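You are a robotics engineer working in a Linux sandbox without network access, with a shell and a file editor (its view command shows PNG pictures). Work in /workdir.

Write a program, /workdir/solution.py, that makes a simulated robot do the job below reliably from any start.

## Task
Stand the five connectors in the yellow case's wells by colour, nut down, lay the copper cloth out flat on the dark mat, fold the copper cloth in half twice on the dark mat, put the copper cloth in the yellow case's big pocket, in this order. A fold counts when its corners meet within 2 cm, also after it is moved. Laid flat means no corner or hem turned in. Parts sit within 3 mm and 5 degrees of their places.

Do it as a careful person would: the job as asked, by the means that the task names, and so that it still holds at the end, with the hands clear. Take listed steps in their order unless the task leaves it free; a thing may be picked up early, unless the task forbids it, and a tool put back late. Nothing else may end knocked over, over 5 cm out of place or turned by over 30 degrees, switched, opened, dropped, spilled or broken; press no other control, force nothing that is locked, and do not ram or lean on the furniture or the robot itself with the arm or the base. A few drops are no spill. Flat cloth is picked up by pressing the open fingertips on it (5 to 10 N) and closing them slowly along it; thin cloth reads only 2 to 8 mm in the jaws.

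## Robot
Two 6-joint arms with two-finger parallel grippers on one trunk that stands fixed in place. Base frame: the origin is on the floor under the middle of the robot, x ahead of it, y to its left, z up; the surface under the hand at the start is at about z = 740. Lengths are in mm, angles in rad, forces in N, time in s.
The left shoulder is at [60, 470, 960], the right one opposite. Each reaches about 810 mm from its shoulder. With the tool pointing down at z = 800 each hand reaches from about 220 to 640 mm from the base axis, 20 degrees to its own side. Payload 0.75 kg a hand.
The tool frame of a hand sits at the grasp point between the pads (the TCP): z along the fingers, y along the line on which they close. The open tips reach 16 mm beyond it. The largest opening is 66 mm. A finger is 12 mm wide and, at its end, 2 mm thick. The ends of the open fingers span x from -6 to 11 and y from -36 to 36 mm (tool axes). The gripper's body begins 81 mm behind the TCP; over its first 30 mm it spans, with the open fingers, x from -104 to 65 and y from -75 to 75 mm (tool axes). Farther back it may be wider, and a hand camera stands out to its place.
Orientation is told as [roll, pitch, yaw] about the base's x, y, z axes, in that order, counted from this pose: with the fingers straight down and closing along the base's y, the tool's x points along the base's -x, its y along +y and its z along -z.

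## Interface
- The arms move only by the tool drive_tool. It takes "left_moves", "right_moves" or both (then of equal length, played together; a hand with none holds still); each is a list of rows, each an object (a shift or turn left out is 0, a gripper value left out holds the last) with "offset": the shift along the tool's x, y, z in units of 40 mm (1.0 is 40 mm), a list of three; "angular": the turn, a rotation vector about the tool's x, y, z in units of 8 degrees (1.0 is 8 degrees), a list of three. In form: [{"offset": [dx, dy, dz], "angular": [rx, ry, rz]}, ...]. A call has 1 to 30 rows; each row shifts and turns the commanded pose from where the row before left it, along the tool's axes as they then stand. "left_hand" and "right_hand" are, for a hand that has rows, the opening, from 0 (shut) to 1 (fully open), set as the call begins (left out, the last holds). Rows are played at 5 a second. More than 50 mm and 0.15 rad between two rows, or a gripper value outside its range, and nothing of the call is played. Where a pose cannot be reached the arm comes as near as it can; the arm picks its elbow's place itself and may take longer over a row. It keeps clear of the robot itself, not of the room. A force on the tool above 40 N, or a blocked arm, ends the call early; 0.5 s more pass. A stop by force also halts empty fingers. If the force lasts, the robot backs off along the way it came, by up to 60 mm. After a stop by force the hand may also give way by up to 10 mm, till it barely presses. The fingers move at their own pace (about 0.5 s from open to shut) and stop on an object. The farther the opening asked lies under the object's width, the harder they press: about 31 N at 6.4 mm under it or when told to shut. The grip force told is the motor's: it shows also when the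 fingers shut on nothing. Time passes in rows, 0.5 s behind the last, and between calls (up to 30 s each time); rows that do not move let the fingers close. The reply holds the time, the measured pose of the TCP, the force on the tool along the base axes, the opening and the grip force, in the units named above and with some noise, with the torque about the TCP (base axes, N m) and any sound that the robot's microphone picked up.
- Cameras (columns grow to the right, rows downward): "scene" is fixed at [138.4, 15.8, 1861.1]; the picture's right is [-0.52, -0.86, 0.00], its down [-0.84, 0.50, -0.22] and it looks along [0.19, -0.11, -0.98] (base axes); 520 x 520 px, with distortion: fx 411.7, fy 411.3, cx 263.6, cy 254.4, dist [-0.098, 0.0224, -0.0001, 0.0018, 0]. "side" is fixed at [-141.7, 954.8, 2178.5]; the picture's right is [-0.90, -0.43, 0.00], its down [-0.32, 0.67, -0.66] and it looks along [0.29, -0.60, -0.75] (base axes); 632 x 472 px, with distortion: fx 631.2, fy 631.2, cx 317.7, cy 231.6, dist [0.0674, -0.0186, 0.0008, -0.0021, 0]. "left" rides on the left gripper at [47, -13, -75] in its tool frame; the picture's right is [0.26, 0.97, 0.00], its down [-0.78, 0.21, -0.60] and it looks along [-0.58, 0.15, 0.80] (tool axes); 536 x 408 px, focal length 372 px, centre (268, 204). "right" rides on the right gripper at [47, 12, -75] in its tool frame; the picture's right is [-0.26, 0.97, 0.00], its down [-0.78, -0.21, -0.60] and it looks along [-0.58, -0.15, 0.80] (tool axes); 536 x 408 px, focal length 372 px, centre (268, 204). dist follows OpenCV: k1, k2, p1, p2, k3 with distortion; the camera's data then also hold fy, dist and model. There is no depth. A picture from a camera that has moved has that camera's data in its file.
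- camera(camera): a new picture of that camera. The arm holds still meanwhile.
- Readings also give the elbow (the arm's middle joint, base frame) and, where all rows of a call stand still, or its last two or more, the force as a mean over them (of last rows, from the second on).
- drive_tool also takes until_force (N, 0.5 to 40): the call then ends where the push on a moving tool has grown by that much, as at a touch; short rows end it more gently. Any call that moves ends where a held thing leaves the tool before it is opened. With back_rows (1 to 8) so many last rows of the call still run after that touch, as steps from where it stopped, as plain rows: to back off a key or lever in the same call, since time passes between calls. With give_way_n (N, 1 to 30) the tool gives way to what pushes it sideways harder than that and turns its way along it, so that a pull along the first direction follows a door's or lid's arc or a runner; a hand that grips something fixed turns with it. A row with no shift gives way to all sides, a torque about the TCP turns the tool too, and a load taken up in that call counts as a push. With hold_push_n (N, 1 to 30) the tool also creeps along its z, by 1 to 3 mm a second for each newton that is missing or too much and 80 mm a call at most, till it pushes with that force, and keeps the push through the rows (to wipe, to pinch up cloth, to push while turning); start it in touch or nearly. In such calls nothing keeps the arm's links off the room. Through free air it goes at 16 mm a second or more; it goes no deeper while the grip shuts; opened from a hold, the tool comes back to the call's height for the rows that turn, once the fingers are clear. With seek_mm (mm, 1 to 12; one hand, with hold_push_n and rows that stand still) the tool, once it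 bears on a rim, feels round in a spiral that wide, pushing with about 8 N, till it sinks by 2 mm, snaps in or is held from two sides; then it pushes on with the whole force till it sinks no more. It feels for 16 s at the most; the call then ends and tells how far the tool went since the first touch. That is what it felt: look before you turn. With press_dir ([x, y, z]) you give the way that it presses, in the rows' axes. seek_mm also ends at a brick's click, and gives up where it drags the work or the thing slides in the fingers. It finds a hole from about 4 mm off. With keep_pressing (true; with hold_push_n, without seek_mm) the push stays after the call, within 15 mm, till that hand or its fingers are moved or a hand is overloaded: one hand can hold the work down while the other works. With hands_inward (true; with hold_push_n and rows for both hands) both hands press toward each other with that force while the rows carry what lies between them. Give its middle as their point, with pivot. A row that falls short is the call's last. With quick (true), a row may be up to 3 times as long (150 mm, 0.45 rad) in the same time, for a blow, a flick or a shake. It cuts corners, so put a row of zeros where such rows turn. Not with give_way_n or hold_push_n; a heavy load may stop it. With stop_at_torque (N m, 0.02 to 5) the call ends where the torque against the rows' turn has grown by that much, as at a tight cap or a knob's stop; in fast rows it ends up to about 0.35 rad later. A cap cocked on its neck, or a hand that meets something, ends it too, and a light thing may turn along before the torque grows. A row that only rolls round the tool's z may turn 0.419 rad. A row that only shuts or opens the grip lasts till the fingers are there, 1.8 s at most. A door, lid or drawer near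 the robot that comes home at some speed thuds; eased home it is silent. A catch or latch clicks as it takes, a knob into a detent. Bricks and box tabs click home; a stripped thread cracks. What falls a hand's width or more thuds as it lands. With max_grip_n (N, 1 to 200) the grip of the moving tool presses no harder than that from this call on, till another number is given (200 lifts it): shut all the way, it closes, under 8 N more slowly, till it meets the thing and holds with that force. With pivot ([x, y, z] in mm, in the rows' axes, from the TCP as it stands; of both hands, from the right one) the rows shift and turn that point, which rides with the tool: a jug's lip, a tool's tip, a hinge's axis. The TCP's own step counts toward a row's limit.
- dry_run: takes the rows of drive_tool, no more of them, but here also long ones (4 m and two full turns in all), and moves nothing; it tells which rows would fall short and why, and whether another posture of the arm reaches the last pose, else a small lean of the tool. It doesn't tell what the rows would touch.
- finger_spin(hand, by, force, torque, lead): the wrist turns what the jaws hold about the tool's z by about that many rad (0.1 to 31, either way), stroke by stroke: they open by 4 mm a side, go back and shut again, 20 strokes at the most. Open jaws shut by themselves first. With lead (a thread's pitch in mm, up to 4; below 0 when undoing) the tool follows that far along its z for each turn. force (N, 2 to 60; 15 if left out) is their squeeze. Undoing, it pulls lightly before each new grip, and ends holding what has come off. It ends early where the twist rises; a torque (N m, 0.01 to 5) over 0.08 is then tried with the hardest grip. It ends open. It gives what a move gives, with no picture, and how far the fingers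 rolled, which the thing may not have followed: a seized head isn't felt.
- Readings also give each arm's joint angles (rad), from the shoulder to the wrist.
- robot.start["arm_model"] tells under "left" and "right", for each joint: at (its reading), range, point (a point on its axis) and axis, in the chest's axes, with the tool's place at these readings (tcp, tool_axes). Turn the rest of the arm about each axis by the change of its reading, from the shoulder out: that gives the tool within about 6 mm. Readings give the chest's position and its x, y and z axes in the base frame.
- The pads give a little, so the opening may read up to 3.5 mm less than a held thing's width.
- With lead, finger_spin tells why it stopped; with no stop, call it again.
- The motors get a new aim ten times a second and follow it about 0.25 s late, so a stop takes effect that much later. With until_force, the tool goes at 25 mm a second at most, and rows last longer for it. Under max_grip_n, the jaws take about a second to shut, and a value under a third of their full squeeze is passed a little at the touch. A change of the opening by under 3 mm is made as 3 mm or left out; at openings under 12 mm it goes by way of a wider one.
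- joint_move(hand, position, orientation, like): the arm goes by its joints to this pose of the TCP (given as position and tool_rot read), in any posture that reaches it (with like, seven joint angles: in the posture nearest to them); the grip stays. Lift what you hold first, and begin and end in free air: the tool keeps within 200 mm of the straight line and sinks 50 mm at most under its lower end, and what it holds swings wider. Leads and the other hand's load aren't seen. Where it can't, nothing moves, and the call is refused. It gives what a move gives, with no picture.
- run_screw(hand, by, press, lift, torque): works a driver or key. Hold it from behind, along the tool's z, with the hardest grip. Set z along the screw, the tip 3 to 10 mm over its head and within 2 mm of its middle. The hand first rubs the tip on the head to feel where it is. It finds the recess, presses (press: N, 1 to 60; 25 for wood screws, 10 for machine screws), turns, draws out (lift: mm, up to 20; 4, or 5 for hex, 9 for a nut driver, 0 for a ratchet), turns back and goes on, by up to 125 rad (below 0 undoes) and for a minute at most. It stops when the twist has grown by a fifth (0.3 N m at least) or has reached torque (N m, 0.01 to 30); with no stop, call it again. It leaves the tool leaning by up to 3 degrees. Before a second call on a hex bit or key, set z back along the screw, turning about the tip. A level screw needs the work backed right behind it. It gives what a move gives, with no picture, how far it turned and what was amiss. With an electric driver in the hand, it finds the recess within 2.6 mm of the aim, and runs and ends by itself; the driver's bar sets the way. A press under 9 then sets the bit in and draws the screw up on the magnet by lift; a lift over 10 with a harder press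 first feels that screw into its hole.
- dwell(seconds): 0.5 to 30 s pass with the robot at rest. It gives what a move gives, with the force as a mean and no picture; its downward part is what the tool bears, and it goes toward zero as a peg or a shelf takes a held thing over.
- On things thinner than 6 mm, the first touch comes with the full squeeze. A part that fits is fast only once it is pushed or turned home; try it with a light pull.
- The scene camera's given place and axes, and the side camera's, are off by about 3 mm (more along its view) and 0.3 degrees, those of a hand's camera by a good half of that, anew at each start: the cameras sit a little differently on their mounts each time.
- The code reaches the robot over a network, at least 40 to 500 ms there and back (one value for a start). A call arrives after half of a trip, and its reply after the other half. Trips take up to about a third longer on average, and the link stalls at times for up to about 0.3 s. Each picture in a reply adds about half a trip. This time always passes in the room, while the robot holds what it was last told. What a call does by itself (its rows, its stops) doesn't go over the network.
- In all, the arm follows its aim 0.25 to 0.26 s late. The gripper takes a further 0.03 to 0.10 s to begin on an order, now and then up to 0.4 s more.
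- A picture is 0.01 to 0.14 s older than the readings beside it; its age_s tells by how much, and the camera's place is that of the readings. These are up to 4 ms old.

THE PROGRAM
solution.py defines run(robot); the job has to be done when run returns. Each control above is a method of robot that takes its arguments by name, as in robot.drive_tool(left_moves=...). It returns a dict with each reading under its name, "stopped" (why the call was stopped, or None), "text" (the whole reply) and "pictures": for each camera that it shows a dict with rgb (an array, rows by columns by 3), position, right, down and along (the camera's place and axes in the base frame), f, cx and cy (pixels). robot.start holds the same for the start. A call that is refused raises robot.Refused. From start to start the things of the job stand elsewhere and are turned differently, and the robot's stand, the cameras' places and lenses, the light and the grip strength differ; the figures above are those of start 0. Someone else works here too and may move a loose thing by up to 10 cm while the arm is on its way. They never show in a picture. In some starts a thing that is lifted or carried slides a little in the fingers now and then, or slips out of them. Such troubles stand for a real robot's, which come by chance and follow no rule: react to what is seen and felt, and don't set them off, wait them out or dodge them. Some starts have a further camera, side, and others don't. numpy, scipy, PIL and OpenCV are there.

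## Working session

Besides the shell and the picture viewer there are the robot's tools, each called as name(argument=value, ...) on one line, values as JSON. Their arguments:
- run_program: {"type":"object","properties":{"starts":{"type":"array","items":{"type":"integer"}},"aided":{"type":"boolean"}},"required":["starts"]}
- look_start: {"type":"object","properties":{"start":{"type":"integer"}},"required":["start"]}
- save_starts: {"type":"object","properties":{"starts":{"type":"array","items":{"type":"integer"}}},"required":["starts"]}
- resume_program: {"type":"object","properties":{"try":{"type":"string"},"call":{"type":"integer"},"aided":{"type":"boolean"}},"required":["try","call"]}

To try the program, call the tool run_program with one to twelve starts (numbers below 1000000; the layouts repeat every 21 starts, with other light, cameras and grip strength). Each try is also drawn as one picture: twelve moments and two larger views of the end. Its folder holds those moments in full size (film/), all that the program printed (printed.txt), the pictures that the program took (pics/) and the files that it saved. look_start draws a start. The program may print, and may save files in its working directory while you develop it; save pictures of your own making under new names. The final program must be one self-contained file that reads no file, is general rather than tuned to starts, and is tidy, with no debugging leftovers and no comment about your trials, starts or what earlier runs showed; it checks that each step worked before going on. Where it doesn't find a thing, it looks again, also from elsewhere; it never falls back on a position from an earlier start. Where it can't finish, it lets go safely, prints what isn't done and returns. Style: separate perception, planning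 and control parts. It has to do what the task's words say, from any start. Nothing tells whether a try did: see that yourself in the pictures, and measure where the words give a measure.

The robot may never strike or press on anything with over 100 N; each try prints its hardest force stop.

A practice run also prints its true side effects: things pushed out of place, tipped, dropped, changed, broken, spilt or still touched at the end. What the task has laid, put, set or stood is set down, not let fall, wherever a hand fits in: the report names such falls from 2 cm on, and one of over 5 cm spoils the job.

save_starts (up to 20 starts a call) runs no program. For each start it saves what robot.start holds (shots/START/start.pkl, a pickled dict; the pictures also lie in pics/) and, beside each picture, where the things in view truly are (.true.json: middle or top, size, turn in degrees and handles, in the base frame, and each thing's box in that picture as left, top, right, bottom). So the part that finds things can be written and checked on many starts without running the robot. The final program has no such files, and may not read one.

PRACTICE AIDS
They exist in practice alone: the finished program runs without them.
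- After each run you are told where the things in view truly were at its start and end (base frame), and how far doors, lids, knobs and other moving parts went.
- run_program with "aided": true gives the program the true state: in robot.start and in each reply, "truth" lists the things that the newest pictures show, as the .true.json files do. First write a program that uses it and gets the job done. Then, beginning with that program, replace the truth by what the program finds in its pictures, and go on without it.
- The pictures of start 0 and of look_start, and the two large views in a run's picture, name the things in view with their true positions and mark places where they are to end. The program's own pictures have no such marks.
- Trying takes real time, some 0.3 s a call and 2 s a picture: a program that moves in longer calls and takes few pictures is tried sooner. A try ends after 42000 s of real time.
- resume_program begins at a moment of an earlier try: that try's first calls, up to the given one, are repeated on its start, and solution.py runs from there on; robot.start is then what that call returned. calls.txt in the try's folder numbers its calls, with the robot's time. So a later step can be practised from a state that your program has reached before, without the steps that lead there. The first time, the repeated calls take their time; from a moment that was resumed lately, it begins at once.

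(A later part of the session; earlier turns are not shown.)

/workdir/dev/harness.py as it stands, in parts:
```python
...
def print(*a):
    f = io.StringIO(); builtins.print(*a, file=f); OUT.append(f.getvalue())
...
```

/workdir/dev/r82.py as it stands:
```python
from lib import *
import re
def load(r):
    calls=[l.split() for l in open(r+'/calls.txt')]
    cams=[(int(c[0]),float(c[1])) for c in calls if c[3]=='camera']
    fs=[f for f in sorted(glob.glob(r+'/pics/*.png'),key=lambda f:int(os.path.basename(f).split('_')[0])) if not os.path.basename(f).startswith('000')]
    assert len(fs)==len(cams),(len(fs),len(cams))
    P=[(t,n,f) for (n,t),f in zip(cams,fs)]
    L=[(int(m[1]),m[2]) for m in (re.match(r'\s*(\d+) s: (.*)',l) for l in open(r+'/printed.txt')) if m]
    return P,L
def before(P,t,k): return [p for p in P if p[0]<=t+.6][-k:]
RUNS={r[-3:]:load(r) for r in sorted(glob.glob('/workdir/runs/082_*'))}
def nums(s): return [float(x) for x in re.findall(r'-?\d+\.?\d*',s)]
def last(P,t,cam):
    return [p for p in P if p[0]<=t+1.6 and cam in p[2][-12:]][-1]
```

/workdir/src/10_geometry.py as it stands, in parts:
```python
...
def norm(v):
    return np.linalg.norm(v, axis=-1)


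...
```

```bash
cd /workdir; for f in runs/07[01]*/log.txt; do echo "== $f"; grep -E "BLUNT|SMOOTH|TURN_OVER|LAY_AGAIN|OPEN_OUT|HALVE|FACE|NEAR_EDGE" $f | awk '/BLUNT/{gsub(/sides/,""); printf "%s(s%s z%s %s) ", $3,$6,$8,$9; n++; if(n%4==0) print ""; next} /FACE/{printf "F%s ",$3; next} {printf "%s ", $2}'; echo; done | head -150
```

```text
== runs/070_start144/log.txt
OPEN_OUT LAY_AGAIN LAY_AGAIN LAY_AGAIN LAY_AGAIN 2.9(s3 z0 [316,325]) 8.8(s11 z0 [316,318]) 1.5(s2 z0 [313,325]) 4.5(s11 z15 [313,318]) 
SMOOTH 2.7(s1 z0 [308,321]) 9.2(s13 z0 [308,308]) 1.6(s5 z0 [315,321]) 2.8(s8 z12 [308,315]) 
TURN_OVER 0.5(s4 z7 [315,321]) 2.6(s7 z1 [313,321]) 4.0(s5 z13 [305,315]) 10.8(s19 z9 [305,313]) 

== runs/070_start145/log.txt
OPEN_OUT LAY_AGAIN 1.9(s-2 z0 [319,325]) 1.8(s5 z4 [314,319]) 0.9(s-4 z0 [307,325]) 8.5(s21 z11 [307,314]) 
HALVE OPEN_OUT 
== runs/070_start146/log.txt
OPEN_OUT 1.6(s6 z4 [318,322]) 0.5(s9 z10 [318,319]) 1.8(s5 z8 [313,322]) 2.2(s4 z2 [313,319]) 
HALVE 
== runs/070_start147/log.txt
OPEN_OUT LAY_AGAIN 1.4(s-1 z0 [305,321]) 10.6(s32 z13 [304,305]) 0.5(s4 z6 [319,321]) 0.6(s7 z4 [304,319]) 
SMOOTH 1.8(s-0 z0 [306,321]) 0.7(s8 z16 [306,310]) 0.1(s9 z5 [317,321]) 0.6(s5 z4 [310,317]) 
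HALVE OPEN_OUT 
== runs/070_start148/log.txt
OPEN_OUT 0.4(s6 z5 [317,319]) 1.5(s7 z0 [317,319]) 3.4(s6 z13 [315,319]) 1.3(s2 z9 [315,319]) 
HALVE OPEN_OUT LAY_AGAIN 4.3(s24 z19 [307,312]) 0.5(s8 z6 [307,323]) 3.2(s0 z0 [312,316]) 0.0(s-2 z0 [316,323]) 
HALVE 
== runs/070_start149/log.txt
OPEN_OUT 0.0(s7 z7 [296,318]) 16.1(s31 z18 [296,299]) 10.7(s13 z0 [313,318]) 1.4(s4 z11 [299,313]) 
SMOOTH 0.5(s7 z7 [303,309]) 0.7(s9 z18 [303,312]) 9.1(s10 z0 [309,310]) 1.2(s2 z0 [310,312]) 
LAY_BY_NEAR_EDGE 0.5(s6 z7 [312,317]) 0.4(s14 z19 [312,313]) 11.0(s12 z0 [315,317]) 1.4(s3 z6 [313,315]) 
SMOOTH 0.5(s5 z7 [306,309]) 1.0(s18 z19 [309,316]) 12.0(s14 z0 [302,306]) 1.2(s6 z0 [302,316]) 
LAY_BY_NEAR_EDGE 0.9(s7 z7 [314,316]) 0.6(s17 z20 [314,314]) 10.6(s10 z0 [314,316]) 1.4(s0 z0 [314,314]) 
SMOOTH 0.2(s5 z7 [307,309]) 1.1(s19 z20 [309,317]) 11.9(s14 z0 [305,307]) 0.8(s4 z0 [305,317]) 
LAY_BY_NEAR_EDGE 0.7(s7 z7 [314,315]) 1.0(s17 z20 [314,314]) 10.4(s11 z0 [315,316]) 1.0(s1 z0 [314,316]) 
SMOOTH 0.4(s5 z7 [309,311]) 0.6(s19 z20 [311,316]) 12.7(s15 z0 [306,309]) 1.0(s4 z0 [306,316]) 
LAY_BY_NEAR_EDGE 0.4(s6 z8 [313,313]) 0.5(s17 z20 [313,317]) 9.3(s13 z0 [313,313]) 1.2(s5 z0 [313,317]) 
SMOOTH 0.5(s5 z8 [311,312]) 0.8(s19 z20 [312,316]) 12.1(s12 z0 [310,311]) 1.1(s5 z0 [310,316]) 
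LAY_BY_NEAR_EDGE 0.5(s6 z8 [312,316]) 0.7(s16 z20 [312,319]) 10.9(s14 z0 [316,317]) 0.8(s-1 z0 [317,319]) 

== runs/070_start150/log.txt
OPEN_OUT 1.2(s9 z8 [319,322]) 0.5(s0 z3 [317,319]) 1.0(s7 z4 [320,322]) 1.3(s-1 z9 [317,320]) 
HALVE OPEN_OUT 
== runs/070_start151/log.txt
OPEN_OUT OPEN_OUT LAY_AGAIN 0.0(s10 z9 [301,313]) 12.7(s25 z0 [301,305]) 14.6(s20 z0 [297,313]) 1.4(s-3 z0 [297,305]) 
SMOOTH LAY_AGAIN 10.6(s28 z15 [301,309]) 0.5(s3 z5 [296,301]) 1.5(s4 z0 [306,309]) 9.2(s30 z12 [296,306]) 
SMOOTH 3.5(s20 z17 [306,314]) 0.9(s2 z5 [306,311]) 0.9(s2 z0 [311,314]) 8.1(s13 z17 [311,311]) 
HALVE OPEN_OUT 
== runs/070_start152/log.txt
OPEN_OUT LAY_AGAIN 1.6(s0 z0 [320,323]) 1.1(s9 z1 [309,320]) 1.6(s2 z0 [306,323]) 12.4(s25 z8 [306,309]) 
SMOOTH 1.3(s2 z0 [322,322]) 1.2(s8 z1 [319,322]) 0.6(s4 z2 [317,322]) 2.7(s9 z10 [317,319]) 
HALVE OPEN_OUT 1.8(s4 z0 [315,316]) 2.5(s18 z11 [312,315]) 10.2(s8 z0 [301,316]) -0.0(s1 z12 [301,312]) 
SMOOTH 2.0(s2 z0 [311,318]) 1.1(s20 z10 [312,318]) 12.0(s15 z0 [306,311]) -0.0(s5 z12 [306,312]) 
LAY_BY_NEAR_EDGE 0.9(s3 z0 [314,316]) 1.8(s16 z11 [312,314]) 11.0(s10 z0 [303,316]) 4.6(s8 z14 [303,312]) 
SMOOTH 0.8(s1 z0 [311,317]) 1.6(s19 z10 [315,317]) 11.7(s14 z0 [307,311]) 3.0(s9 z10 [307,315]) 
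LAY_BY_NEAR_EDGE 0.9(s3 z0 [315,317]) 3.6(s17 z11 [311,315]) 10.5(s10 z0 [305,317]) 3.6(s8 z11 [305,311]) 

== runs/070_start153/log.txt
OPEN_OUT 0.5(s9 z0 [322,327]) 1.0(s5 z0 [310,322]) 1.9(s4 z4 [320,327]) 1.0(s-9 z3 [310,320]) 
HALVE OPEN_OUT 
== runs/070_start154/log.txt
OPEN_OUT LAY_AGAIN LAY_AGAIN LAY_AGAIN 8.7(s2 z0 [318,322]) 1.4(s3 z0 [314,318]) 0.7(s4 z0 [314,322]) 10.2(s20 z10 [314,314]) 
SMOOTH 6.0(s1 z0 [320,324]) 0.6(s1 z0 [320,323]) 1.0(s5 z0 [323,324]) 1.9(s9 z10 [323,323]) 
HALVE OPEN_OUT 
== runs/070_start155/log.txt
OPEN_OUT OPEN_OUT 1.7(s3 z0 [309,322]) 13.2(s27 z0 [309,310]) 9.5(s6 z0 [319,322]) -0.0(s-2 z6 [310,319]) 
SMOOTH 2.0(s6 z0 [307,315]) 9.8(s17 z0 [307,308]) 10.2(s10 z0 [315,316]) 0.0(s-3 z0 [308,316]) 
TURN_OVER 3.7(s17 z10 [310,319]) 0.5(s6 z0 [312,319]) 0.0(s-4 z9 [310,313]) 11.8(s14 z10 [312,313]) 
SMOOTH 3.1(s18 z10 [315,319]) 0.0(s4 z0 [319,321]) 0.0(s-2 z6 [315,320]) 1.6(s1 z10 [320,321]) 
HALVE OPEN_OUT 
== runs/071_start156/log.txt
OPEN_OUT F1 2.2(s4 z1 [306,321]) 1.2(s14 z11 [272,306]) 0.6(s5 z9 [317,321]) 5.3(s23 z0 [272,317]) 
HALVE OPEN_OUT F1 LAY_AGAIN F-1 
== runs/071_start157/log.txt
OPEN_OUT OPEN_OUT OPEN_OUT F1 0.5(s1 z14 [303,316]) 4.5(s15 z13 [303,310]) 11.8(s11 z0 [309,316]) 1.7(s2 z3 [309,310]) 
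SMOOTH 0.4(s0 z13 [309,312]) 4.5(s16 z13 [309,313]) 12.7(s18 z0 [312,313]) 1.8(s2 z1 [313,313]) 
TURN_OVER F-1 2.7(s9 z9 [311,317]) 0.5(s4 z3 [312,317]) 1.4(s0 z6 [297,311]) 18.0(s28 z13 [297,312]) 
SMOOTH 3.6(s10 z9 [316,318]) 1.0(s1 z3 [310,318]) 2.1(s3 z0 [305,316]) 11.7(s26 z0 [305,310]) 

== runs/071_start158/log.txt
OPEN_OUT F1 0.3(s3 z5 [310,318]) 1.2(s3 z0 [313,318]) 9.7(s15 z0 [310,316]) 1.0(s1 z7 [313,316]) 
SMOOTH 1.0(s-1 z6 [289,319]) 1.1(s9 z0 [319,320]) 12.0(s26 z0 [289,299]) 1.6(s6 z0 [299,320]) 
TURN_OVER F-1 2.2(s20 z20 [310,313]) 0.3(s4 z0 [310,313]) 0.7(s-2 z2 [309,310]) 10.7(s20 z11 [309,310]) 
SMOOTH 2.7(s21 z20 [310,312]) 0.7(s3 z0 [312,320]) 0.4(s-2 z0 [310,321]) 2.6(s8 z11 [320,321]) 
HALVE 
== runs/071_start159/log.txt
OPEN_OUT F1 1.4(s4 z4 [315,321]) 0.6(s4 z0 [315,321]) 4.1(s-1 z1 [313,321]) 0.5(s3 z0 [313,321]) 
HALVE OPEN_OUT F1 0.0(s5 z4 [316,318]) 1.1(s2 z0 [316,321]) 0.4(s5 z10 [318,318]) 1.0(s4 z7 [318,321]) 
HALVE 
== runs/071_start160/log.txt
OPEN_OUT F1 0.4(s1 z0 [305,323]) 1.1(s20 z21 [305,307]) 0.9(s7 z11 [316,323]) 1.9(s5 z12 [307,316]) 
HALVE OPEN_OUT F1 0.6(s5 z0 [295,324]) 12.0(s31 z13 [295,302]) 1.6(s10 z9 [311,324]) 0.6(s-3 z7 [302,311]) 
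SMOOTH 0.2(s3 z0 [307,324]) 7.5(s19 z20 [307,314]) 1.9(s10 z9 [312,324]) 0.5(s1 z3 [312,314]) 
TURN_OVER F-1 LAY_AGAIN F-1 0.5(s-0 z1 [311,320]) 0.5(s3 z9 [320,322]) 15.0(s23 z13 [308,311]) 1.1(s5 z0 [308,322]) 
SMOOTH 0.0(s-2 z0 [319,321]) 0.4(s6 z9 [319,321]) 1.8(s7 z6 [315,321]) 0.4(s6 z0 [315,321]) 

== runs/071_start161/log.txt
OPEN_OUT OPEN_OUT F1 LAY_AGAIN F-1 9.1(s7 z0 [304,319]) 1.0(s4 z0 [304,318]) 0.5(s3 z7 [304,319]) 6.6(s15 z14 [304,318]) 
SMOOTH 11.8(s17 z0 [309,311]) 0.7(s4 z1 [309,318]) 0.5(s4 z7 [307,311]) 6.9(s16 z14 [307,318]) 
TURN_OVER F-1 LAY_AGAIN F-1 8.5(s10 z0 [308,312]) 0.3(s4 z0 [308,312]) 5.7(s7 z15 [293,312]) 10.7(s20 z11 [293,312]) 
SMOOTH 18.1(s23 z0 [294,297]) 0.7(s2 z0 [294,322]) 3.6(s6 z12 [297,313]) 2.2(s12 z10 [313,322]) 
TURN_OVER F-1 
== runs/071_start162/log.txt
OPEN_OUT F1 0.8(s8 z0 [316,318]) 0.6(s0 z0 [316,316]) 4.0(s7 z9 [302,318]) 4.4(s-2 z2 [302,316]) 
HALVE OPEN_OUT F1 2.6(s14 z9 [314,316]) 3.3(s2 z0 [316,322]) 1.1(s4 z4 [314,320]) 0.1(s-2 z6 [320,322]) 
HALVE 
== runs/071_start163/log.txt
OPEN_OUT F1 LAY_AGAIN F1 OPEN_OUT OPEN_OUT F1 0.1(s5 z8 [317,322]) 0.5(s2 z0 [306,322]) 9.9(s11 z0 [315,317]) 4.1(s7 z0 [306,315]) 
SMOOTH LAY_AGAIN F-1 3.0(s9 z9 [315,318]) 1.3(s7 z4 [314,315]) 2.7(s-0 z0 [309,318]) 9.7(s18 z9 [309,314]) 
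SMOOTH 38.2(s11 z9 [316,319]) 0.8(s4 z4 [316,320]) 2.1(s1 z0 [318,319]) 2.5(s7 z8 [318,320]) 
TURN_OVER F-1 
== runs/071_start164/log.txt
OPEN_OUT F1 2.8(s6 z0 [312,324]) 1.9(s7 z0 [312,317]) 1.0(s3 z8 [315,324]) 4.8(s7 z0 [315,317]) 
HALVE OPEN_OUT F1 3.0(s19 z12 [311,314]) 0.4(s5 z1 [311,314]) 0.3(s1 z6 [311,314]) 12.9(s17 z4 [311,314]) 
SMOOTH 3.2(s20 z12 [310,314]) 0.8(s3 z1 [310,312]) 0.6(s3 z7 [309,314]) 13.4(s16 z2 [309,312]) 

== runs/071_start165/log.txt
OPEN_OUT F1 0.3(s0 z0 [324,325]) 0.9(s3 z0 [320,325]) 0.7(s4 z11 [315,324]) 2.1(s5 z6 [315,320]) 
HALVE OPEN_OUT F1 
== runs/071_start166/log.txt
OPEN_OUT F1 0.5(s2 z1 [319,320]) 0.5(s11 z9 [319,324]) 13.8(s11 z0 [305,320]) 0.5(s1 z6 [305,324]) 
SMOOTH 0.7(s1 z2 [311,321]) 0.5(s13 z9 [321,324]) 13.6(s14 z0 [308,311]) 1.0(s1 z3 [308,324]) 
TURN_OVER F-1 2.7(s12 z13 [317,318]) 0.0(s5 z4 [318,325]) 2.6(s-1 z11 [307,317]) 4.2(s7 z1 [307,325]) 
HALVE OPEN_OUT F1 OPEN_OUT F1 
== runs/071_start167/log.txt
OPEN_OUT F1 LAY_AGAIN F-1 0.4(s21 z18 [310,313]) 2.6(s5 z0 [294,310]) 3.7(s8 z13 [295,313]) 20.3(s39 z18 [294,295]) 
SMOOTH LAY_AGAIN F-1 4.9(s9 z0 [318,321]) 0.9(s4 z0 [318,323]) 4.5(s8 z0 [311,321]) 1.8(s5 z9 [311,323]) 
HALVE OPEN_OUT 
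```

```bash
cd /workdir/dev; cat > t140.py <<'E'
from r82 import *
for r,(P,L) in RUNS.items():
    flat=None; out=None
    for t,s in L:
        if s.startswith('corners cut'): flat=nums(s)
        if re.match(r'corners [\d.]+ and',s): strip=nums(s)
        if s.startswith('quarter'): out='%s t%5d flat %-22s strip %-13s'%(r,t,[round(x) for x in flat],[round(x) for x in strip])
        elif out and 'top one off' in s: n=nums(s); out+=' | %4.1f (%3d,%3d)'%tuple(n)
        elif out and 'covers' in s:
            k=s.split(':')[0]; out+=' '+dict(square_up='Q',draw_top='d',stow='W',fetch='G').get(k,k)+s[-16:-13].strip()
            if k=='fetch': print(out); out=None
        elif out and 'done' in s: print(out,'DONE'); out=None
E
python3 t140.py; cat t132.py; for r in ../runs/082_*; do ls $r | tr '\n' ' '; break; done
```

```text
252 t 2002 flat [0, 5, 0, 6]           strip [13, 9]       Q26 | 40.2 ( 37,-14) G26
252 t 4113 flat [5, 1, 2, 4]           strip [8, 11]       Q27 | 36.6 ( 29, -2) d27 | 23.6 ( 19,  2) G27
252 t 4632 flat [2, 0, 5, 1]           strip [4, 2]        Q27 | 27.8 ( 27, -5) d27 | 22.5 ( 21,  1) G27
252 t 5646 flat [2, 0, 1, 1]           strip [15, 9]       Q25 | 21.6 (  6,-20) d26 | 10.3 ( -1, -6) W26 |  6.9 (  4, -5) DONE
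253 t  496 flat [2, 5, 0, 1]           strip [8, 5]        Q27 | 24.9 ( 17,-16) d27 | 23.9 ( 14,-19) G28
253 t 1322 flat [5, 0, 1, 1]           strip [4, 5]        Q26 | 14.5 (  5, -9) d27 | 17.9 ( -5, -6) G27
253 t 2363 flat [4, 4, 4, 8]           strip [14, 14]      Q26 G40
253 t 4942 flat [4, 0, 1, 3]           strip [3, 10]       Q26 | 31.6 ( -6,-23) d27 | 26.6 ( -9,-21) G27
253 t 5713 flat [7, 0, 0, 0]           strip [4, 14]       Q27 |  8.1 ( -1, -7) W27 |  6.7 ( -3, -5) DONE
254 t 2131 flat [7, 0, 6, 0]           strip [3, 9]        Q27 | 48.6 (  5,-39) G28
254 t 7679 flat [2, 5, 4, 5]           strip [11, 10]      Q27 | 28.0 ( 26,  6) d27 | 19.5 ( -6, -3) G27
255 t 1669 flat [8, 1, 0, 6]           strip [8, 4]        Q27 | 25.6 ( 11,-22) d27 | 12.9 (  1,-13) G27
255 t 2213 flat [1, 2, 1, 1]           strip [8, 4]        Q26 | 20.8 ( 12,-16) d26 | 18.7 (  8,-17) G27
255 t 2629 flat [1, 1, 0, 4]           strip [6, 4]        G27
255 t 3339 flat [2, 0, 0, 0]           strip [8, 3]        Q27 | 12.5 (  8, -5) d27 | 12.2 (  1, -9) W27 |  9.9 (  2, -9) DONE
256 t 3766 flat [1, 1, 2, 2]           strip [13, 7]       G28
256 t 4247 flat [7, 3, 1, 2]           strip [9, 12]       Q26 | 16.0 ( 14, -4) d27 | 12.4 ( 11, -6) W27 |  8.6 (  2, -8) DONE
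257 t 1420 flat [4, 1, 1, 1]           strip [8, 12]       Q27 | 10.9 (  7, -7) W27 | 14.0 ( -3, -9) G24
257 t 2573 flat [2, 0, 3, 1]           strip [4, 4]        Q25 | 19.7 ( 15,-13) d26 |  6.1 (  2, -3) W26 |  9.0 (  0, -8) DONE
258 t 1657 flat [1, 0, 0, 5]           strip [12, 3]       Q27 | 33.1 (  9,-31) d27 | 31.5 (  1,-26) G27
258 t 2074 flat [3, 1, 1, 2]           strip [12, 9]       Q27 | 22.8 ( 18,-13) d27 | 17.9 ( 14,-11) G27
258 t 3192 flat [1, 0, 6, 2]           strip [3, 7]        G27
258 t 3531 flat [9, 4, 1, 4]           strip [4, 8]        Q27 | 11.3 (  5,-10) W27 |  9.5 (  2, -9) DONE
259 t  838 flat [0, 3, 2, 6]           strip [8, 5]        Q26 | 24.9 ( 22, -5) d27 | 15.6 (  5,-14) G27
259 t 2128 flat [4, 1, 3, 0]           strip [8, 12]       Q26 | 25.6 (  6,-21) d25 | 29.3 ( -7,-19) G27
259 t 6488 flat [0, 1, 2, 5]           strip [6, 7]        Q26 | 31.5 ( 25,-15) d26 | 28.3 ( 22,-18) G28
259 t 8230 flat [2, 3, 2, 2]           strip [4, 7]        Q26 | 17.1 ( 16, -4) d26 | 10.4 ( 10, -2) W26 |  6.6 (  5, -3) DONE
260 t 1766 flat [0, 0, 0, 1]           strip [15, 6]       Q27 | 23.8 ( 22, -9) d26 | 13.2 (  4,-12) G27
260 t 4463 flat [9, 2, 5, 5]           strip [4, 8]        Q27 | 20.8 ( 16, -8) d27 |  9.7 (  1, -9) G27
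260 t 9546 flat [0, 5, 0, 2]           strip [3, 3]        Q27 | 40.0 ( 10,-30) G28
260 t10016 flat [6, 1, 2, 3]           strip [8, 16]       Q27 | 46.6 ( 45, 10) W27 | 47.0 ( 45, 13) DONE
261 t  773 flat [3, 0, 0, 2]           strip [7, 4]        Q27 | 24.7 (  1,-24) d26 | 17.3 (  2,-14) G27
261 t 1210 flat [2, 1, 0, 0]           strip [6, 4]        Q28 | 25.5 ( -5,-16) d28 | 23.5 ( -7,-10) G28
261 t 1866 flat [0, 1, 1, 3]           strip [11, 5]       Q28 | 23.1 (  7,-11) d28 | 26.7 (  9, -4) G28
261 t 2379 flat [2, 1, 4, 2]           strip [3, 6]        Q27 | 13.4 (  2,-10) G27
261 t 6306 flat [0, 0, 3, 2]           strip [4, 2]        Q26 | 18.9 (  2,-17) d26 | 17.9 ( -1,-15) G27
261 t 6974 flat [2, 4, 2, 4]           strip [6, 4]        Q26 | 24.6 ( 24,  1) d27 |  6.9 (  5,  0) W27 |  9.7 (  8, -5) DONE
262 t 2862 flat [1, 4, 0, 5]           strip [7, 4]        Q28 | 25.9 ( 18, -9) d28 | 24.4 (  8, -5) G27
262 t 3808 flat [5, 2, 2, 3]           strip [4, 10]       Q26 | 29.3 ( 25,  2) d27 | 15.7 ( 15, -1) G27
262 t 5124 flat [1, 2, 0, 4]           strip [15, 7]       Q26 | 28.5 (  7,-27) d26 | 17.7 (  1,-17) G27
262 t 6278 flat [1, 0, 0, 4]           strip [7, 3]        Q28 | 31.1 ( 21, -4) d27 | 14.7 (  3, -5) G27
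262 t 7318 flat [1, 0, 0, 2]           strip [4, 7]        Q26 | 13.2 (  1,-13) d27 | 10.6 ( -2, -9) W27 | 11.6 ( -4,-10) DONE
263 t  810 flat [1, 4, 0, 2]           strip [3, 4]        Q27 | 30.1 ( 28,  7) d27 |  8.9 (  7,  4) W27 W25 | 10.3 (  1,-10) DONE
from r82 import *
ims=[]
for r,(P,L) in RUNS.items():
    for k,(t,s) in enumerate(L):
        if s.startswith('corners cut'): B=nums(s)
        if 'covers' in s: step=s.split(':')[0]
        if 'top one off' in s and step!='stow':
            v=nums(s); im=cv2.imread(last(P,t,'left')[2])[:,:,::-1]
            ims.append(txt(im[90:310,160:380]*1.3,'%s %s %.0f %d,%d'%(r,step[0],*v)))
print(len(ims)); sheet(ims,9)
calls.txt film film.png pics printed.txt solution.py 
```

```bash
cd /workdir; grep -l "STACK" runs/*/log.txt | awk -F'[/_]' '{print $2}' | uniq -c | tr '\n' ' '; echo; for f in runs/06[2-9]*/log.txt runs/07[0-6]*/log.txt; do grep -E "STACK|STRIP|DRAW_TOP|STOW|QUARTER" $f | awk -v f=${f:5:12} '/STRIP/{s=$3" "$4$5" "$6$7; next} /QUARTER/{printf "\n%s %s\n",f,s; next} /STACK/{print "      ",k,$3,$5,$8,$9,$10,$14; k=""; next} {k=$2}'; done | grep -v '^$' | head -150
```

```text
     10 062       2 064       7 070       5 071 
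062_start108 
062_start109 
        30.2 [-21,21] [22,-9,-4] [22,6,9] [27,-10,15] 32
       DRAW_TOP 23.7 [-10,4] [15,-3,-1] [10,20,5] [12,10,15] 24
       DRAW_TOP 42.1 [-15,-14] [9,7,0] [3,28,7] [5,19,16] 29
062_start110 
        15.4 [-10,-6] [3,7,1] [8,9,2] [8,6,5] 12
       DRAW_TOP 4.2 [3,-1] [-4,6,2] [-4,7,4] [-5,4,5] 9
       STOW 3.5 [2,2] [-1,4,2] [-1,5,3] [-1,1,5] 6
062_start111 
        29.2 [8,28] [3,11,0] [2,14,0] [-7,-13,6] 29
       DRAW_TOP 20.0 [9,17] [11,27,-2] [12,39,-2] [2,22,4] 41
       DRAW_TOP 16.8 [6,4] [11,30,-3] [20,54,-3] [10,43,2] 58
062_start112 
        25.8 [-12,-5] [7,2,10] [20,14,2] [23,12,4] 26
062_start113 
        16.7 [-4,16] [-14,20,0] [0,7,12] [-14,11,17] 25
       DRAW_TOP 11.4 [-2,11] [-15,31,0] [-4,23,9] [-16,26,18] 35
       DRAW_TOP 24.0 [10,5] [-16,31,0] [-9,34,8] [-19,36,18] 45
062_start114 
        37.6 [2,35] [2,4,1] [-1,-1,1] [-5,-30,13] 37
       DRAW_TOP 28.9 [8,26] [3,16,0] [1,15,0] [-7,-3,16] 27
       DRAW_TOP 22.8 [7,21] [11,26,-1] [12,37,-1] [4,23,14] 39
062_start115 
        14.7 [-13,6] [0,7,4] [3,-8,3] [9,1,16] 18
062_start116 
        23.1 [-18,-1] [-4,-4,9] [4,4,7] [8,-9,15] 19
       DRAW_TOP 9.5 [-6,7] [-11,-3,3] [-13,2,6] [-10,-8,13] 18
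       STOW 10.2 [-7,7] [-5,1,6] [-7,2,8] [-4,-12,15] 20
062_start118 
        7.3 [-3,6] [1,9,0] [8,10,5] [4,4,5] 14
       STOW 4.1 [-3,3] [-1,3,2] [6,3,6] [3,0,5] 9
062_start119 
        23.1 [7,21] [4,21,0] [6,15,12] [-4,3,7] 21
       DRAW_TOP 7.6 [4,6] [7,28,0] [8,31,9] [2,23,5] 33
064_start120 9.0 L[-5,-6,4] R[3,-1,11]
064_start128 7.3 L[-4,-3,3] R[-2,1,1]
        5.9 [-5,3] [-2,2,1] [-6,3,1] [-2,2,8] 8
       STOW 6.4 [2,4] [-2,3,2] [-5,2,1] [-5,-2,7] 9
064_start130 9.2 L[0,5,5] R[-4,6,0]
        36.5 [-35,-10] [7,5,12] [22,9,3] [35,12,5] 37
       DRAW_TOP 15.7 [-14,-4] [-6,0,15] [7,3,7] [11,4,12] 18
       DRAW_TOP 18.5 [-12,-6] [-13,3,12] [1,7,8] [3,8,12] 18
070_start145 17.8 L[-3,2,1] R[6,14,11]
        24.6 [4,16] [9,13,0] [5,13,6] [1,-9,4] 24
       DRAW_TOP 19.3 [6,8] [9,14,0] [5,17,5] [-1,-1,3] 19
070_start146 8.8 L[-4,-8,8] R[-6,-2,1]
        10.8 [-8,7] [-5,1,5] [-15,-2,3] [-11,-9,13] 19
       STOW 10.5 [-5,8] [-3,2,5] [-14,-1,5] [-10,-10,14] 20
070_start147 12.3 L[-1,3,4] R[-9,6,7]
        18.4 [-11,-3] [-1,-1,11] [5,17,4] [11,12,8] 20
       DRAW_TOP 3.9 [-3,2] [-3,1,7] [3,18,2] [6,15,5] 19
       STOW 20.2 [-6,-10] [-2,1,9] [7,15,3] [12,13,5] 19
070_start148 10.5 L[2,-8,12] R[-2,-6,3]
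070_start148 7.5 L[-3,4,1] R[-4,5,0]
        57.8 [18,21] [-2,-8,-2] [-11,-9,-3] [-30,-47,-4] 56
070_start150 8.5 L[-5,-5,6] R[-6,-4,2]
        43.1 [-20,-8] [15,-16,4] [29,31,0] [35,25,6] 49
       DRAW_TOP 39.5 [-9,-9] [13,-16,2] [22,31,2] [20,27,8] 48
       DRAW_TOP 39.1 [-7,-11] [13,-16,2] [22,31,0] [18,28,7] 48
       DRAW_TOP 38.6 [-6,-13] [13,-16,2] [21,32,0] [18,29,5] 49
070_start153 6.7 L[5,-6,6] R[-4,-4,1]
        26.6 [-26,-4] [-3,34,0] [24,42,1] [23,38,6] 48
       DRAW_TOP 7.6 [0,-3] [-2,34,-2] [14,41,-1] [0,38,2] 43
       STOW 29.3 [-5,-7] [5,8,2] [22,17,5] [16,15,10] 28
070_start154 4.2 L[-16,9,-4] R[1,-1,10]
        19.1 [-16,2] [2,7,4] [29,1,10] [17,5,9] 31
       DRAW_TOP 28.5 [1,5] [-2,9,1] [19,9,9] [6,12,8] 23
071_start156 5.7 L[-1,-3,10] R[-7,-5,0]
        23.9 [-12,20] [10,8,6] [-8,7,4] [-7,-17,16] 32
       DRAW_TOP 22.4 [-9,20] [6,21,4] [-15,20,3] [-15,-1,15] 32
       DRAW_TOP 20.1 [-7,18] [3,25,2] [-21,29,2] [-22,11,15] 36
       DRAW_TOP 21.1 [-2,20] [3,26,0] [-26,40,0] [-28,21,12] 48
071_start158 7.8 L[-5,-1,3] R[0,1,12]
        7.2 [-6,1] [-12,17,1] [0,22,2] [-7,18,9] 22
       STOW 10.4 [-8,-2] [3,2,1] [14,5,2] [9,4,9] 15
071_start159 11.2 L[-3,-8,11] R[-1,-7,6]
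071_start162 6.4 L[0,1,12] R[-1,2,5]
071_start164 9.1 L[-2,-7,9] R[-3,-6,0]
        22.6 [-1,22] [-1,-2,1] [-13,-1,1] [-14,-20,12] 27
       DRAW_TOP 16.1 [3,15] [0,1,2] [-15,11,0] [-19,-5,5] 20
       DRAW_TOP 9.9 [2,9] [0,1,2] [-17,13,0] [-21,3,6] 22
071_start165 9.3 L[-2,-7,10] R[-3,-2,2]
        23.8 [-23,6] [3,7,1] [-5,5,1] [15,2,12] 23
       DRAW_TOP 20.8 [-20,2] [-7,5,1] [-25,6,0] [-9,5,12] 26
071_start167 20.8 L[-1,1,2] R[1,6,8]
        28.5 [10,20] [0,-1,2] [-15,-5,7] [-14,-24,0] 28
       DRAW_TOP 19.3 [5,7] [0,5,1] [-16,4,5] [-19,-14,0] 27
```

```bash
cd /workdir; cat > dev/t141.py <<'E'
import glob,re,json,numpy as np,sys
def C(l): 
    m=re.findall(r'\[\[[-\d,\[\]]+\]\]',l); return np.array(json.loads(m[-1])) if m else None
for f in sorted(sum((glob.glob('/workdir/runs/%s_*/log.txt'%r) for r in sys.argv[1:]),[])):
    on=False
    for l in open(f):
        if 'order' in l: o=json.loads(l.split('order')[1])
        if 'QUARTER' in l: on=True; print(f[14:26],l.strip(),'KL' if o[3]%2 else 'KR')
        if 'FETCH' in l or 'STOW' in l or 'DRAW_TOP' in l: on=False
        if on and any(k in l for k in ('hanging','SHAPE','towing','lifted','hems')):
            c=C(l)
            if c is None or c.shape!=(4,3): continue
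            c=c[o]; k=[k for k in ('hanging','SHAPE','towing','lifted','hems') if k in l][0]
            if k in('hems','lifted') and np.linalg.norm(c[0]-c[3])<100: continue
            print('    %-8s'%k,l.split()[0],' 1-2 %-16s 4-3 %-16s 3-2 %-16s'%tuple(str(list(map(int,x))) for x in (c[0]-c[1],c[3]-c[2],c[2]-c[1])),'z',c[:,2]-743)
E
python3 dev/t141.py 070 071
```

```text
070_start145 [270] QUARTER t=523 KR
    hems     [273]  1-2 [6, 14, 11]      4-3 [-3, 2, 1]       3-2 [-6, 327, -3]    z [14  3  0  1]
    hems     [285]  1-2 [7, 17, 10]      4-3 [-5, -4, 0]      3-2 [-6, 327, -3]    z [13  3  0  0]
    lifted   [296]  1-2 [11, 11, 10]     4-3 [-4, -1, 1]      3-2 [-2, 281, -4]    z [14  4  0  1]
    hems     [298]  1-2 [11, 12, 10]     4-3 [-4, -1, 1]      3-2 [-2, 281, -4]    z [14  4  0  1]
    hanging  [308]  1-2 [9, -30, 20]     4-3 [-5, 3, 8]       3-2 [1, 7, 0]        z [33 13 13 21]
    SHAPE    [316]  1-2 [-9, -13, 0]     4-3 [-3, -4, -1]     3-2 [-3, 2, 4]       z [0 0 4 3]
    SHAPE    [337]  1-2 [-9, -13, 0]     4-3 [-4, -22, -2]    3-2 [-4, 0, 6]       z [0 0 6 4]
070_start146 [182] QUARTER t=307 KL
    hems     [185]  1-2 [-6, -2, 1]      4-3 [-4, -8, 8]      3-2 [1, 326, 0]      z [1 0 0 8]
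    hems     [197]  1-2 [-7, 4, 2]       4-3 [-3, -15, 7]     3-2 [1, 326, 0]      z [2 0 0 7]
    lifted   [208]  1-2 [-6, 4, 2]       4-3 [1, -6, 8]       3-2 [-2, 284, 0]     z [2 0 0 8]
    hems     [210]  1-2 [-6, 4, 2]       4-3 [1, -5, 7]       3-2 [-2, 284, 0]     z [2 0 0 7]
    hanging  [220]  1-2 [-4, -17, 7]     4-3 [-1, 30, 19]     3-2 [-9, 0, -2]      z [18 11  9 28]
    SHAPE    [228]  1-2 [6, -7, -2]      4-3 [4, -4, 10]      3-2 [-14, 4, -1]     z [ 0  2  1 11]
    SHAPE    [248]  1-2 [5, -1, -5]      4-3 [4, -7, 10]      3-2 [-10, -3, -2]    z [ 0  5  3 13]
070_start147 [294] QUARTER t=490 KL
    hems     [297]  1-2 [-9, 6, 7]       4-3 [-1, 3, 4]       3-2 [-5, 326, 3]     z [7 0 3 7]
    hems     [308]  1-2 [-10, 10, 7]     4-3 [-1, -4, 4]      3-2 [-5, 326, 3]     z [7 0 3 7]
    lifted   [319]  1-2 [-4, -5, 8]      4-3 [2, 3, 7]        3-2 [-6, 287, 1]     z [8 0 1 8]
    hems     [321]  1-2 [-4, -5, 8]      4-3 [2, 3, 7]        3-2 [-6, 287, 1]     z [8 0 1 8]
    hanging  [331]  1-2 [-11, -42, -4]   4-3 [7, 9, 0]        3-2 [7, -21, -8]     z [4 8 0 0]
    SHAPE    [339]  1-2 [2, -6, -5]      4-3 [6, -3, 2]       3-2 [9, 18, -4]      z [0 5 1 3]
    SHAPE    [359]  1-2 [1, 1, -11]      4-3 [6, -5, 4]       3-2 [6, 18, -7]      z [ 0 11  4  8]
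070_start148 [145] QUARTER t=263 KL
    hems     [148]  1-2 [-2, -6, 3]      4-3 [2, -8, 12]      3-2 [-1, 323, -1]    z [ 4  1  0 12]
    hems     [159]  1-2 [-3, 0, 2]       4-3 [1, -13, 12]     3-2 [-1, 323, -1]    z [ 3  1  0 12]
    lifted   [170]  1-2 [-3, -1, 1]      4-3 [5, -7, 11]      3-2 [-7, 284, -2]    z [ 3  2  0 11]
    hems     [172]  1-2 [-3, 0, 1]       4-3 [5, -7, 11]      3-2 [-6, 284, -2]    z [ 3  2  0 11]
    SHAPE    [185]  1-2 [1, -3, 1]       4-3 [10, 21, 0]      3-2 [-2, 19, -1]     z [2 1 0 0]
070_start148 [346] QUARTER t=620 KR
    hems     [349]  1-2 [-4, 5, 0]       4-3 [-3, 4, 1]       3-2 [-4, 325, 0]     z [0 0 0 1]
    hems     [361]  1-2 [-3, 8, 0]       4-3 [-8, -5, 0]      3-2 [-4, 325, 0]     z [0 0 0 0]
    lifted   [372]  1-2 [-5, 22, 0]      4-3 [-14, -21, 0]    3-2 [-6, 318, 0]     z [0 0 0 0]
    hems     [379]  1-2 [-6, 23, 0]      4-3 [-15, -25, 0]    3-2 [-6, 318, 0]     z [0 0 0 0]
    lifted   [391]  1-2 [-2, 20, 0]      4-3 [-19, -37, 0]    3-2 [0, 283, 0]      z [0 0 0 0]
    hems     [393]  1-2 [-3, 20, 0]      4-3 [-19, -37, 0]    3-2 [0, 282, 0]      z [0 0 0 0]
    hanging  [403]  1-2 [20, -17, -8]    4-3 [-24, 10, 31]    3-2 [-2, 0, 6]       z [ 8 16 22 53]
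    SHAPE    [411]  1-2 [2, 8, 2]        4-3 [-21, -34, 0]    3-2 [-10, 2, -3]     z [5 3 0 0]
    SHAPE    [431]  1-2 [2, 8, 2]        4-3 [-19, -38, -1]   3-2 [-9, -1, -1]     z [6 4 3 2]
070_start150 [173] QUARTER t=337 KL
    hems     [176]  1-2 [-6, -4, 2]      4-3 [-5, -5, 6]      3-2 [-2, 325, 0]     z [2 0 0 6]
    hems     [188]  1-2 [-8, 4, 3]       4-3 [-2, -7, 7]      3-2 [-2, 325, 0]     z [3 0 0 7]
    lifted   [199]  1-2 [-8, 2, 3]       4-3 [0, -8, 6]       3-2 [-15, 277, 0]    z [3 0 0 6]
    hems     [201]  1-2 [-9, 2, 3]       4-3 [0, -8, 6]       3-2 [-15, 277, 0]    z [3 0 0 6]
    hanging  [211]  1-2 [-20, -15, -14]  4-3 [-1, 36, 14]     3-2 [2, -5, -35]     z [34 48 13 27]
    SHAPE    [219]  1-2 [-16, 11, -3]    4-3 [7, -1, 6]       3-2 [11, 51, -3]     z [0 3 0 6]
    SHAPE    [239]  1-2 [-15, 16, -4]    4-3 [6, -6, 6]       3-2 [14, 47, -4]     z [0 4 0 6]
070_start153 [191] QUARTER t=349 KL
    hems     [194]  1-2 [-4, -4, 1]      4-3 [5, -6, 6]       3-2 [-8, 325, 0]     z [1 0 0 6]
    hems     [206]  1-2 [-5, -3, 1]      4-3 [-1, -17, 6]     3-2 [-8, 325, 0]     z [1 0 0 6]
    lifted   [217]  1-2 [-7, 0, 0]       4-3 [4, -8, 6]       3-2 [-16, 280, 0]    z [0 0 0 6]
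    hems     [219]  1-2 [-7, 1, 0]       4-3 [4, -8, 6]       3-2 [-16, 280, 0]    z [0 0 0 6]
    hanging  [230]  1-2 [-13, -9, 13]    4-3 [-6, 9, 20]      3-2 [35, 23, -5]     z [30 17 12 32]
    SHAPE    [238]  1-2 [4, -41, 7]      4-3 [-2, -4, 3]      3-2 [25, 13, 1]      z [7 0 1 4]
    SHAPE    [259]  1-2 [3, -34, 0]      4-3 [-1, -4, 5]      3-2 [27, 8, 1]       z [0 0 1 6]
070_start154 [294] QUARTER t=521 KR
    hems     [297]  1-2 [1, -1, 10]      4-3 [-16, 9, -4]     3-2 [13, 313, 7]     z [10  0  7  3]
    hems     [309]  1-2 [1, 4, 10]       4-3 [-19, 5, -3]     3-2 [13, 309, 4]     z [10  0  4  1]
    lifted   [320]  1-2 [0, 3, 10]       4-3 [-15, 13, -3]    3-2 [14, 271, 4]     z [10  0  4  1]
    hems     [322]  1-2 [0, 3, 10]       4-3 [-15, 13, -4]    3-2 [14, 271, 5]     z [10  0  5  1]
    hanging  [333]  1-2 [9, -44, 12]     4-3 [-14, -1, -2]    3-2 [14, 25, 7]      z [34 22 29 27]
    SHAPE    [341]  1-2 [-2, -12, -2]    4-3 [-11, 14, -2]    3-2 [28, -4, 4]      z [0 2 6 4]
    SHAPE    [361]  1-2 [-2, -7, -4]     4-3 [-12, 4, -1]     3-2 [27, -6, 6]      z [ 0  4 10  9]
071_start156 [157] QUARTER t=277 KL
    hems     [160]  1-2 [-7, -5, 0]      4-3 [-1, -3, 10]     3-2 [-5, 323, 0]     z [ 0  0  0 10]
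    hems     [171]  1-2 [-8, 0, 0]       4-3 [-3, -9, 10]     3-2 [-6, 322, 0]     z [ 0  0  0 10]
    lifted   [182]  1-2 [-8, 0, 0]       4-3 [2, -2, 10]      3-2 [-11, 284, 0]    z [ 0  0  0 10]
    hems     [184]  1-2 [-8, 0, 0]       4-3 [2, -2, 10]      3-2 [-11, 283, 0]    z [ 0  0  0 10]
    hanging  [194]  1-2 [-5, -12, -2]    4-3 [0, 20, 21]      3-2 [-13, -4, 0]     z [16 18 18 39]
    SHAPE    [202]  1-2 [-11, -8, -6]    4-3 [1, -16, 12]     3-2 [-19, 0, -2]     z [ 0  6  4 16]
    SHAPE    [223]  1-2 [-10, -8, -6]    4-3 [1, -24, 12]     3-2 [-18, -1, -2]    z [ 0  6  4 16]
071_start158 [231] QUARTER t=389 KR
    hems     [234]  1-2 [0, 1, 12]       4-3 [-5, -1, 3]      3-2 [4, 325, 0]      z [12  0  0  3]
    hems     [245]  1-2 [0, 6, 12]       4-3 [-6, -7, 1]      3-2 [4, 325, 0]      z [12  0  0  1]
    lifted   [256]  1-2 [2, 5, 12]       4-3 [-4, 2, 2]       3-2 [1, 281, 0]      z [12  0  0  2]
    hems     [258]  1-2 [1, 5, 12]       4-3 [-4, 2, 2]       3-2 [1, 280, 0]      z [12  0  0  2]
    hanging  [268]  1-2 [3, -19, 12]     4-3 [-17, 9, 5]      3-2 [21, 0, 0]       z [32 20 20 25]
    SHAPE    [276]  1-2 [9, -27, 0]      4-3 [-7, -2, 6]      3-2 [12, 5, 1]       z [0 0 1 7]
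    SHAPE    [296]  1-2 [12, -17, -1]    4-3 [-7, -4, 7]      3-2 [12, 5, 1]       z [0 1 2 9]
071_start159 [331] QUARTER t=607 KL
    hems     [334]  1-2 [-1, -7, 6]      4-3 [-3, -8, 11]     3-2 [2, 324, -9]     z [15  9  0 11]
    hems     [345]  1-2 [-3, 0, 6]       4-3 [-1, -10, 11]    3-2 [1, 325, -9]     z [15  9  0 11]
    lifted   [356]  1-2 [-2, -1, 4]      4-3 [2, -6, 11]      3-2 [-7, 276, -14]   z [18 14  0 11]
    hems     [358]  1-2 [-2, 0, 4]       4-3 [2, -6, 11]      3-2 [-7, 276, -14]   z [18 14  0 11]
    hanging  [368]  1-2 [-2, -2, 4]      4-3 [-3, 14, 14]     3-2 [12, 19, -4]     z [22 18 14 28]
    SHAPE    [376]  1-2 [-5, -12, 0]     4-3 [2, -8, 12]      3-2 [4, 7, 3]        z [ 0  0  3 15]
071_start162 [280] QUARTER t=557 KR
    hems     [283]  1-2 [-1, 2, 5]       4-3 [0, 1, 12]       3-2 [1, 323, -7]     z [12  7  0 12]
    hems     [295]  1-2 [0, 3, 5]        4-3 [-5, -8, 11]     3-2 [2, 322, -8]     z [13  8  0 11]
    lifted   [306]  1-2 [1, -3, 5]       4-3 [-2, -1, 10]     3-2 [2, 278, -6]     z [11  6  0 10]
    hems     [308]  1-2 [1, -4, 5]       4-3 [-2, -1, 10]     3-2 [2, 277, -6]     z [11  6  0 10]
    hanging  [318]  1-2 [6, -20, -3]     4-3 [9, 14, 0]       3-2 [-1, 17, 3]      z [19 22 25 25]
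    SHAPE    [326]  1-2 [-1, -1, -1]     4-3 [5, -1, 9]       3-2 [-2, 1, 1]       z [ 0  1  2 11]
071_start164 [148] QUARTER t=266 KL
    hems     [151]  1-2 [-3, -6, 0]      4-3 [-2, -7, 9]      3-2 [-5, 323, 0]     z [0 0 0 9]
    hems     [162]  1-2 [-4, 0, 1]       4-3 [-3, -16, 10]    3-2 [-5, 324, 0]     z [ 1  0  0 10]
    lifted   [173]  1-2 [-2, -6, 0]      4-3 [1, -8, 9]       3-2 [-10, 284, 0]    z [0 0 0 9]
    hems     [175]  1-2 [-2, -6, 0]      4-3 [1, -8, 9]       3-2 [-10, 284, 0]    z [0 0 0 9]
    hanging  [185]  1-2 [-3, -8, -1]     4-3 [0, 14, 14]      3-2 [-4, 18, -2]     z [23 24 22 36]
    SHAPE    [193]  1-2 [1, 2, -2]       4-3 [-1, -12, 12]    3-2 [-13, 1, -2]     z [ 1  3  1 13]
    SHAPE    [214]  1-2 [1, 2, -1]       4-3 [-1, -19, 11]    3-2 [-12, 1, 0]      z [ 1  2  2 13]
071_start165 [150] QUARTER t=310 KL
    hems     [153]  1-2 [-3, -2, 2]      4-3 [-2, -7, 10]     3-2 [3, 327, 0]      z [ 2  0  0 10]
    hems     [165]  1-2 [-3, 2, 1]       4-3 [-3, -17, 9]     3-2 [3, 327, 0]      z [1 0 0 9]
    lifted   [176]  1-2 [0, -3, 1]       4-3 [3, -9, 8]       3-2 [-4, 281, 0]     z [1 0 0 8]
    hems     [178]  1-2 [-1, -4, 1]      4-3 [3, -10, 8]      3-2 [-4, 281, 0]     z [1 0 0 8]
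    hanging  [188]  1-2 [6, -26, 0]      4-3 [20, 16, 4]      3-2 [0, 4, 0]        z [17 17 17 21]
    SHAPE    [196]  1-2 [-3, -7, 0]      4-3 [21, 1, 11]      3-2 [-9, 1, 1]       z [ 0  0  1 12]
    SHAPE    [217]  1-2 [-3, -7, -1]     4-3 [20, -3, 11]     3-2 [-8, -2, 0]      z [ 0  1  1 12]
071_start167 [266] QUARTER t=428 KL
    hems     [269]  1-2 [1, 6, 8]        4-3 [-1, 1, 2]       3-2 [4, 323, -5]     z [18 10  5  7]
    hems     [280]  1-2 [-3, 10, 4]      4-3 [-2, -3, 1]      3-2 [2, 322, -8]     z [17 13  5  6]
    lifted   [291]  1-2 [4, 5, 8]        4-3 [0, 0, 2]        3-2 [-2, 280, -5]    z [16  8  3  5]
    hems     [293]  1-2 [4, 5, 8]        4-3 [0, 0, 1]        3-2 [-2, 280, -4]    z [16  8  4  5]
    hanging  [303]  1-2 [1, -10, -6]     4-3 [-1, -3, 18]     3-2 [-20, 26, 0]     z [17 23 23 41]
    SHAPE    [311]  1-2 [1, 1, -2]       4-3 [0, -10, -3]     3-2 [-17, -1, 4]     z [0 2 6 3]
    SHAPE    [332]  1-2 [0, 1, -2]       4-3 [1, -19, -7]     3-2 [-15, -4, 5]     z [0 2 7 0]
```

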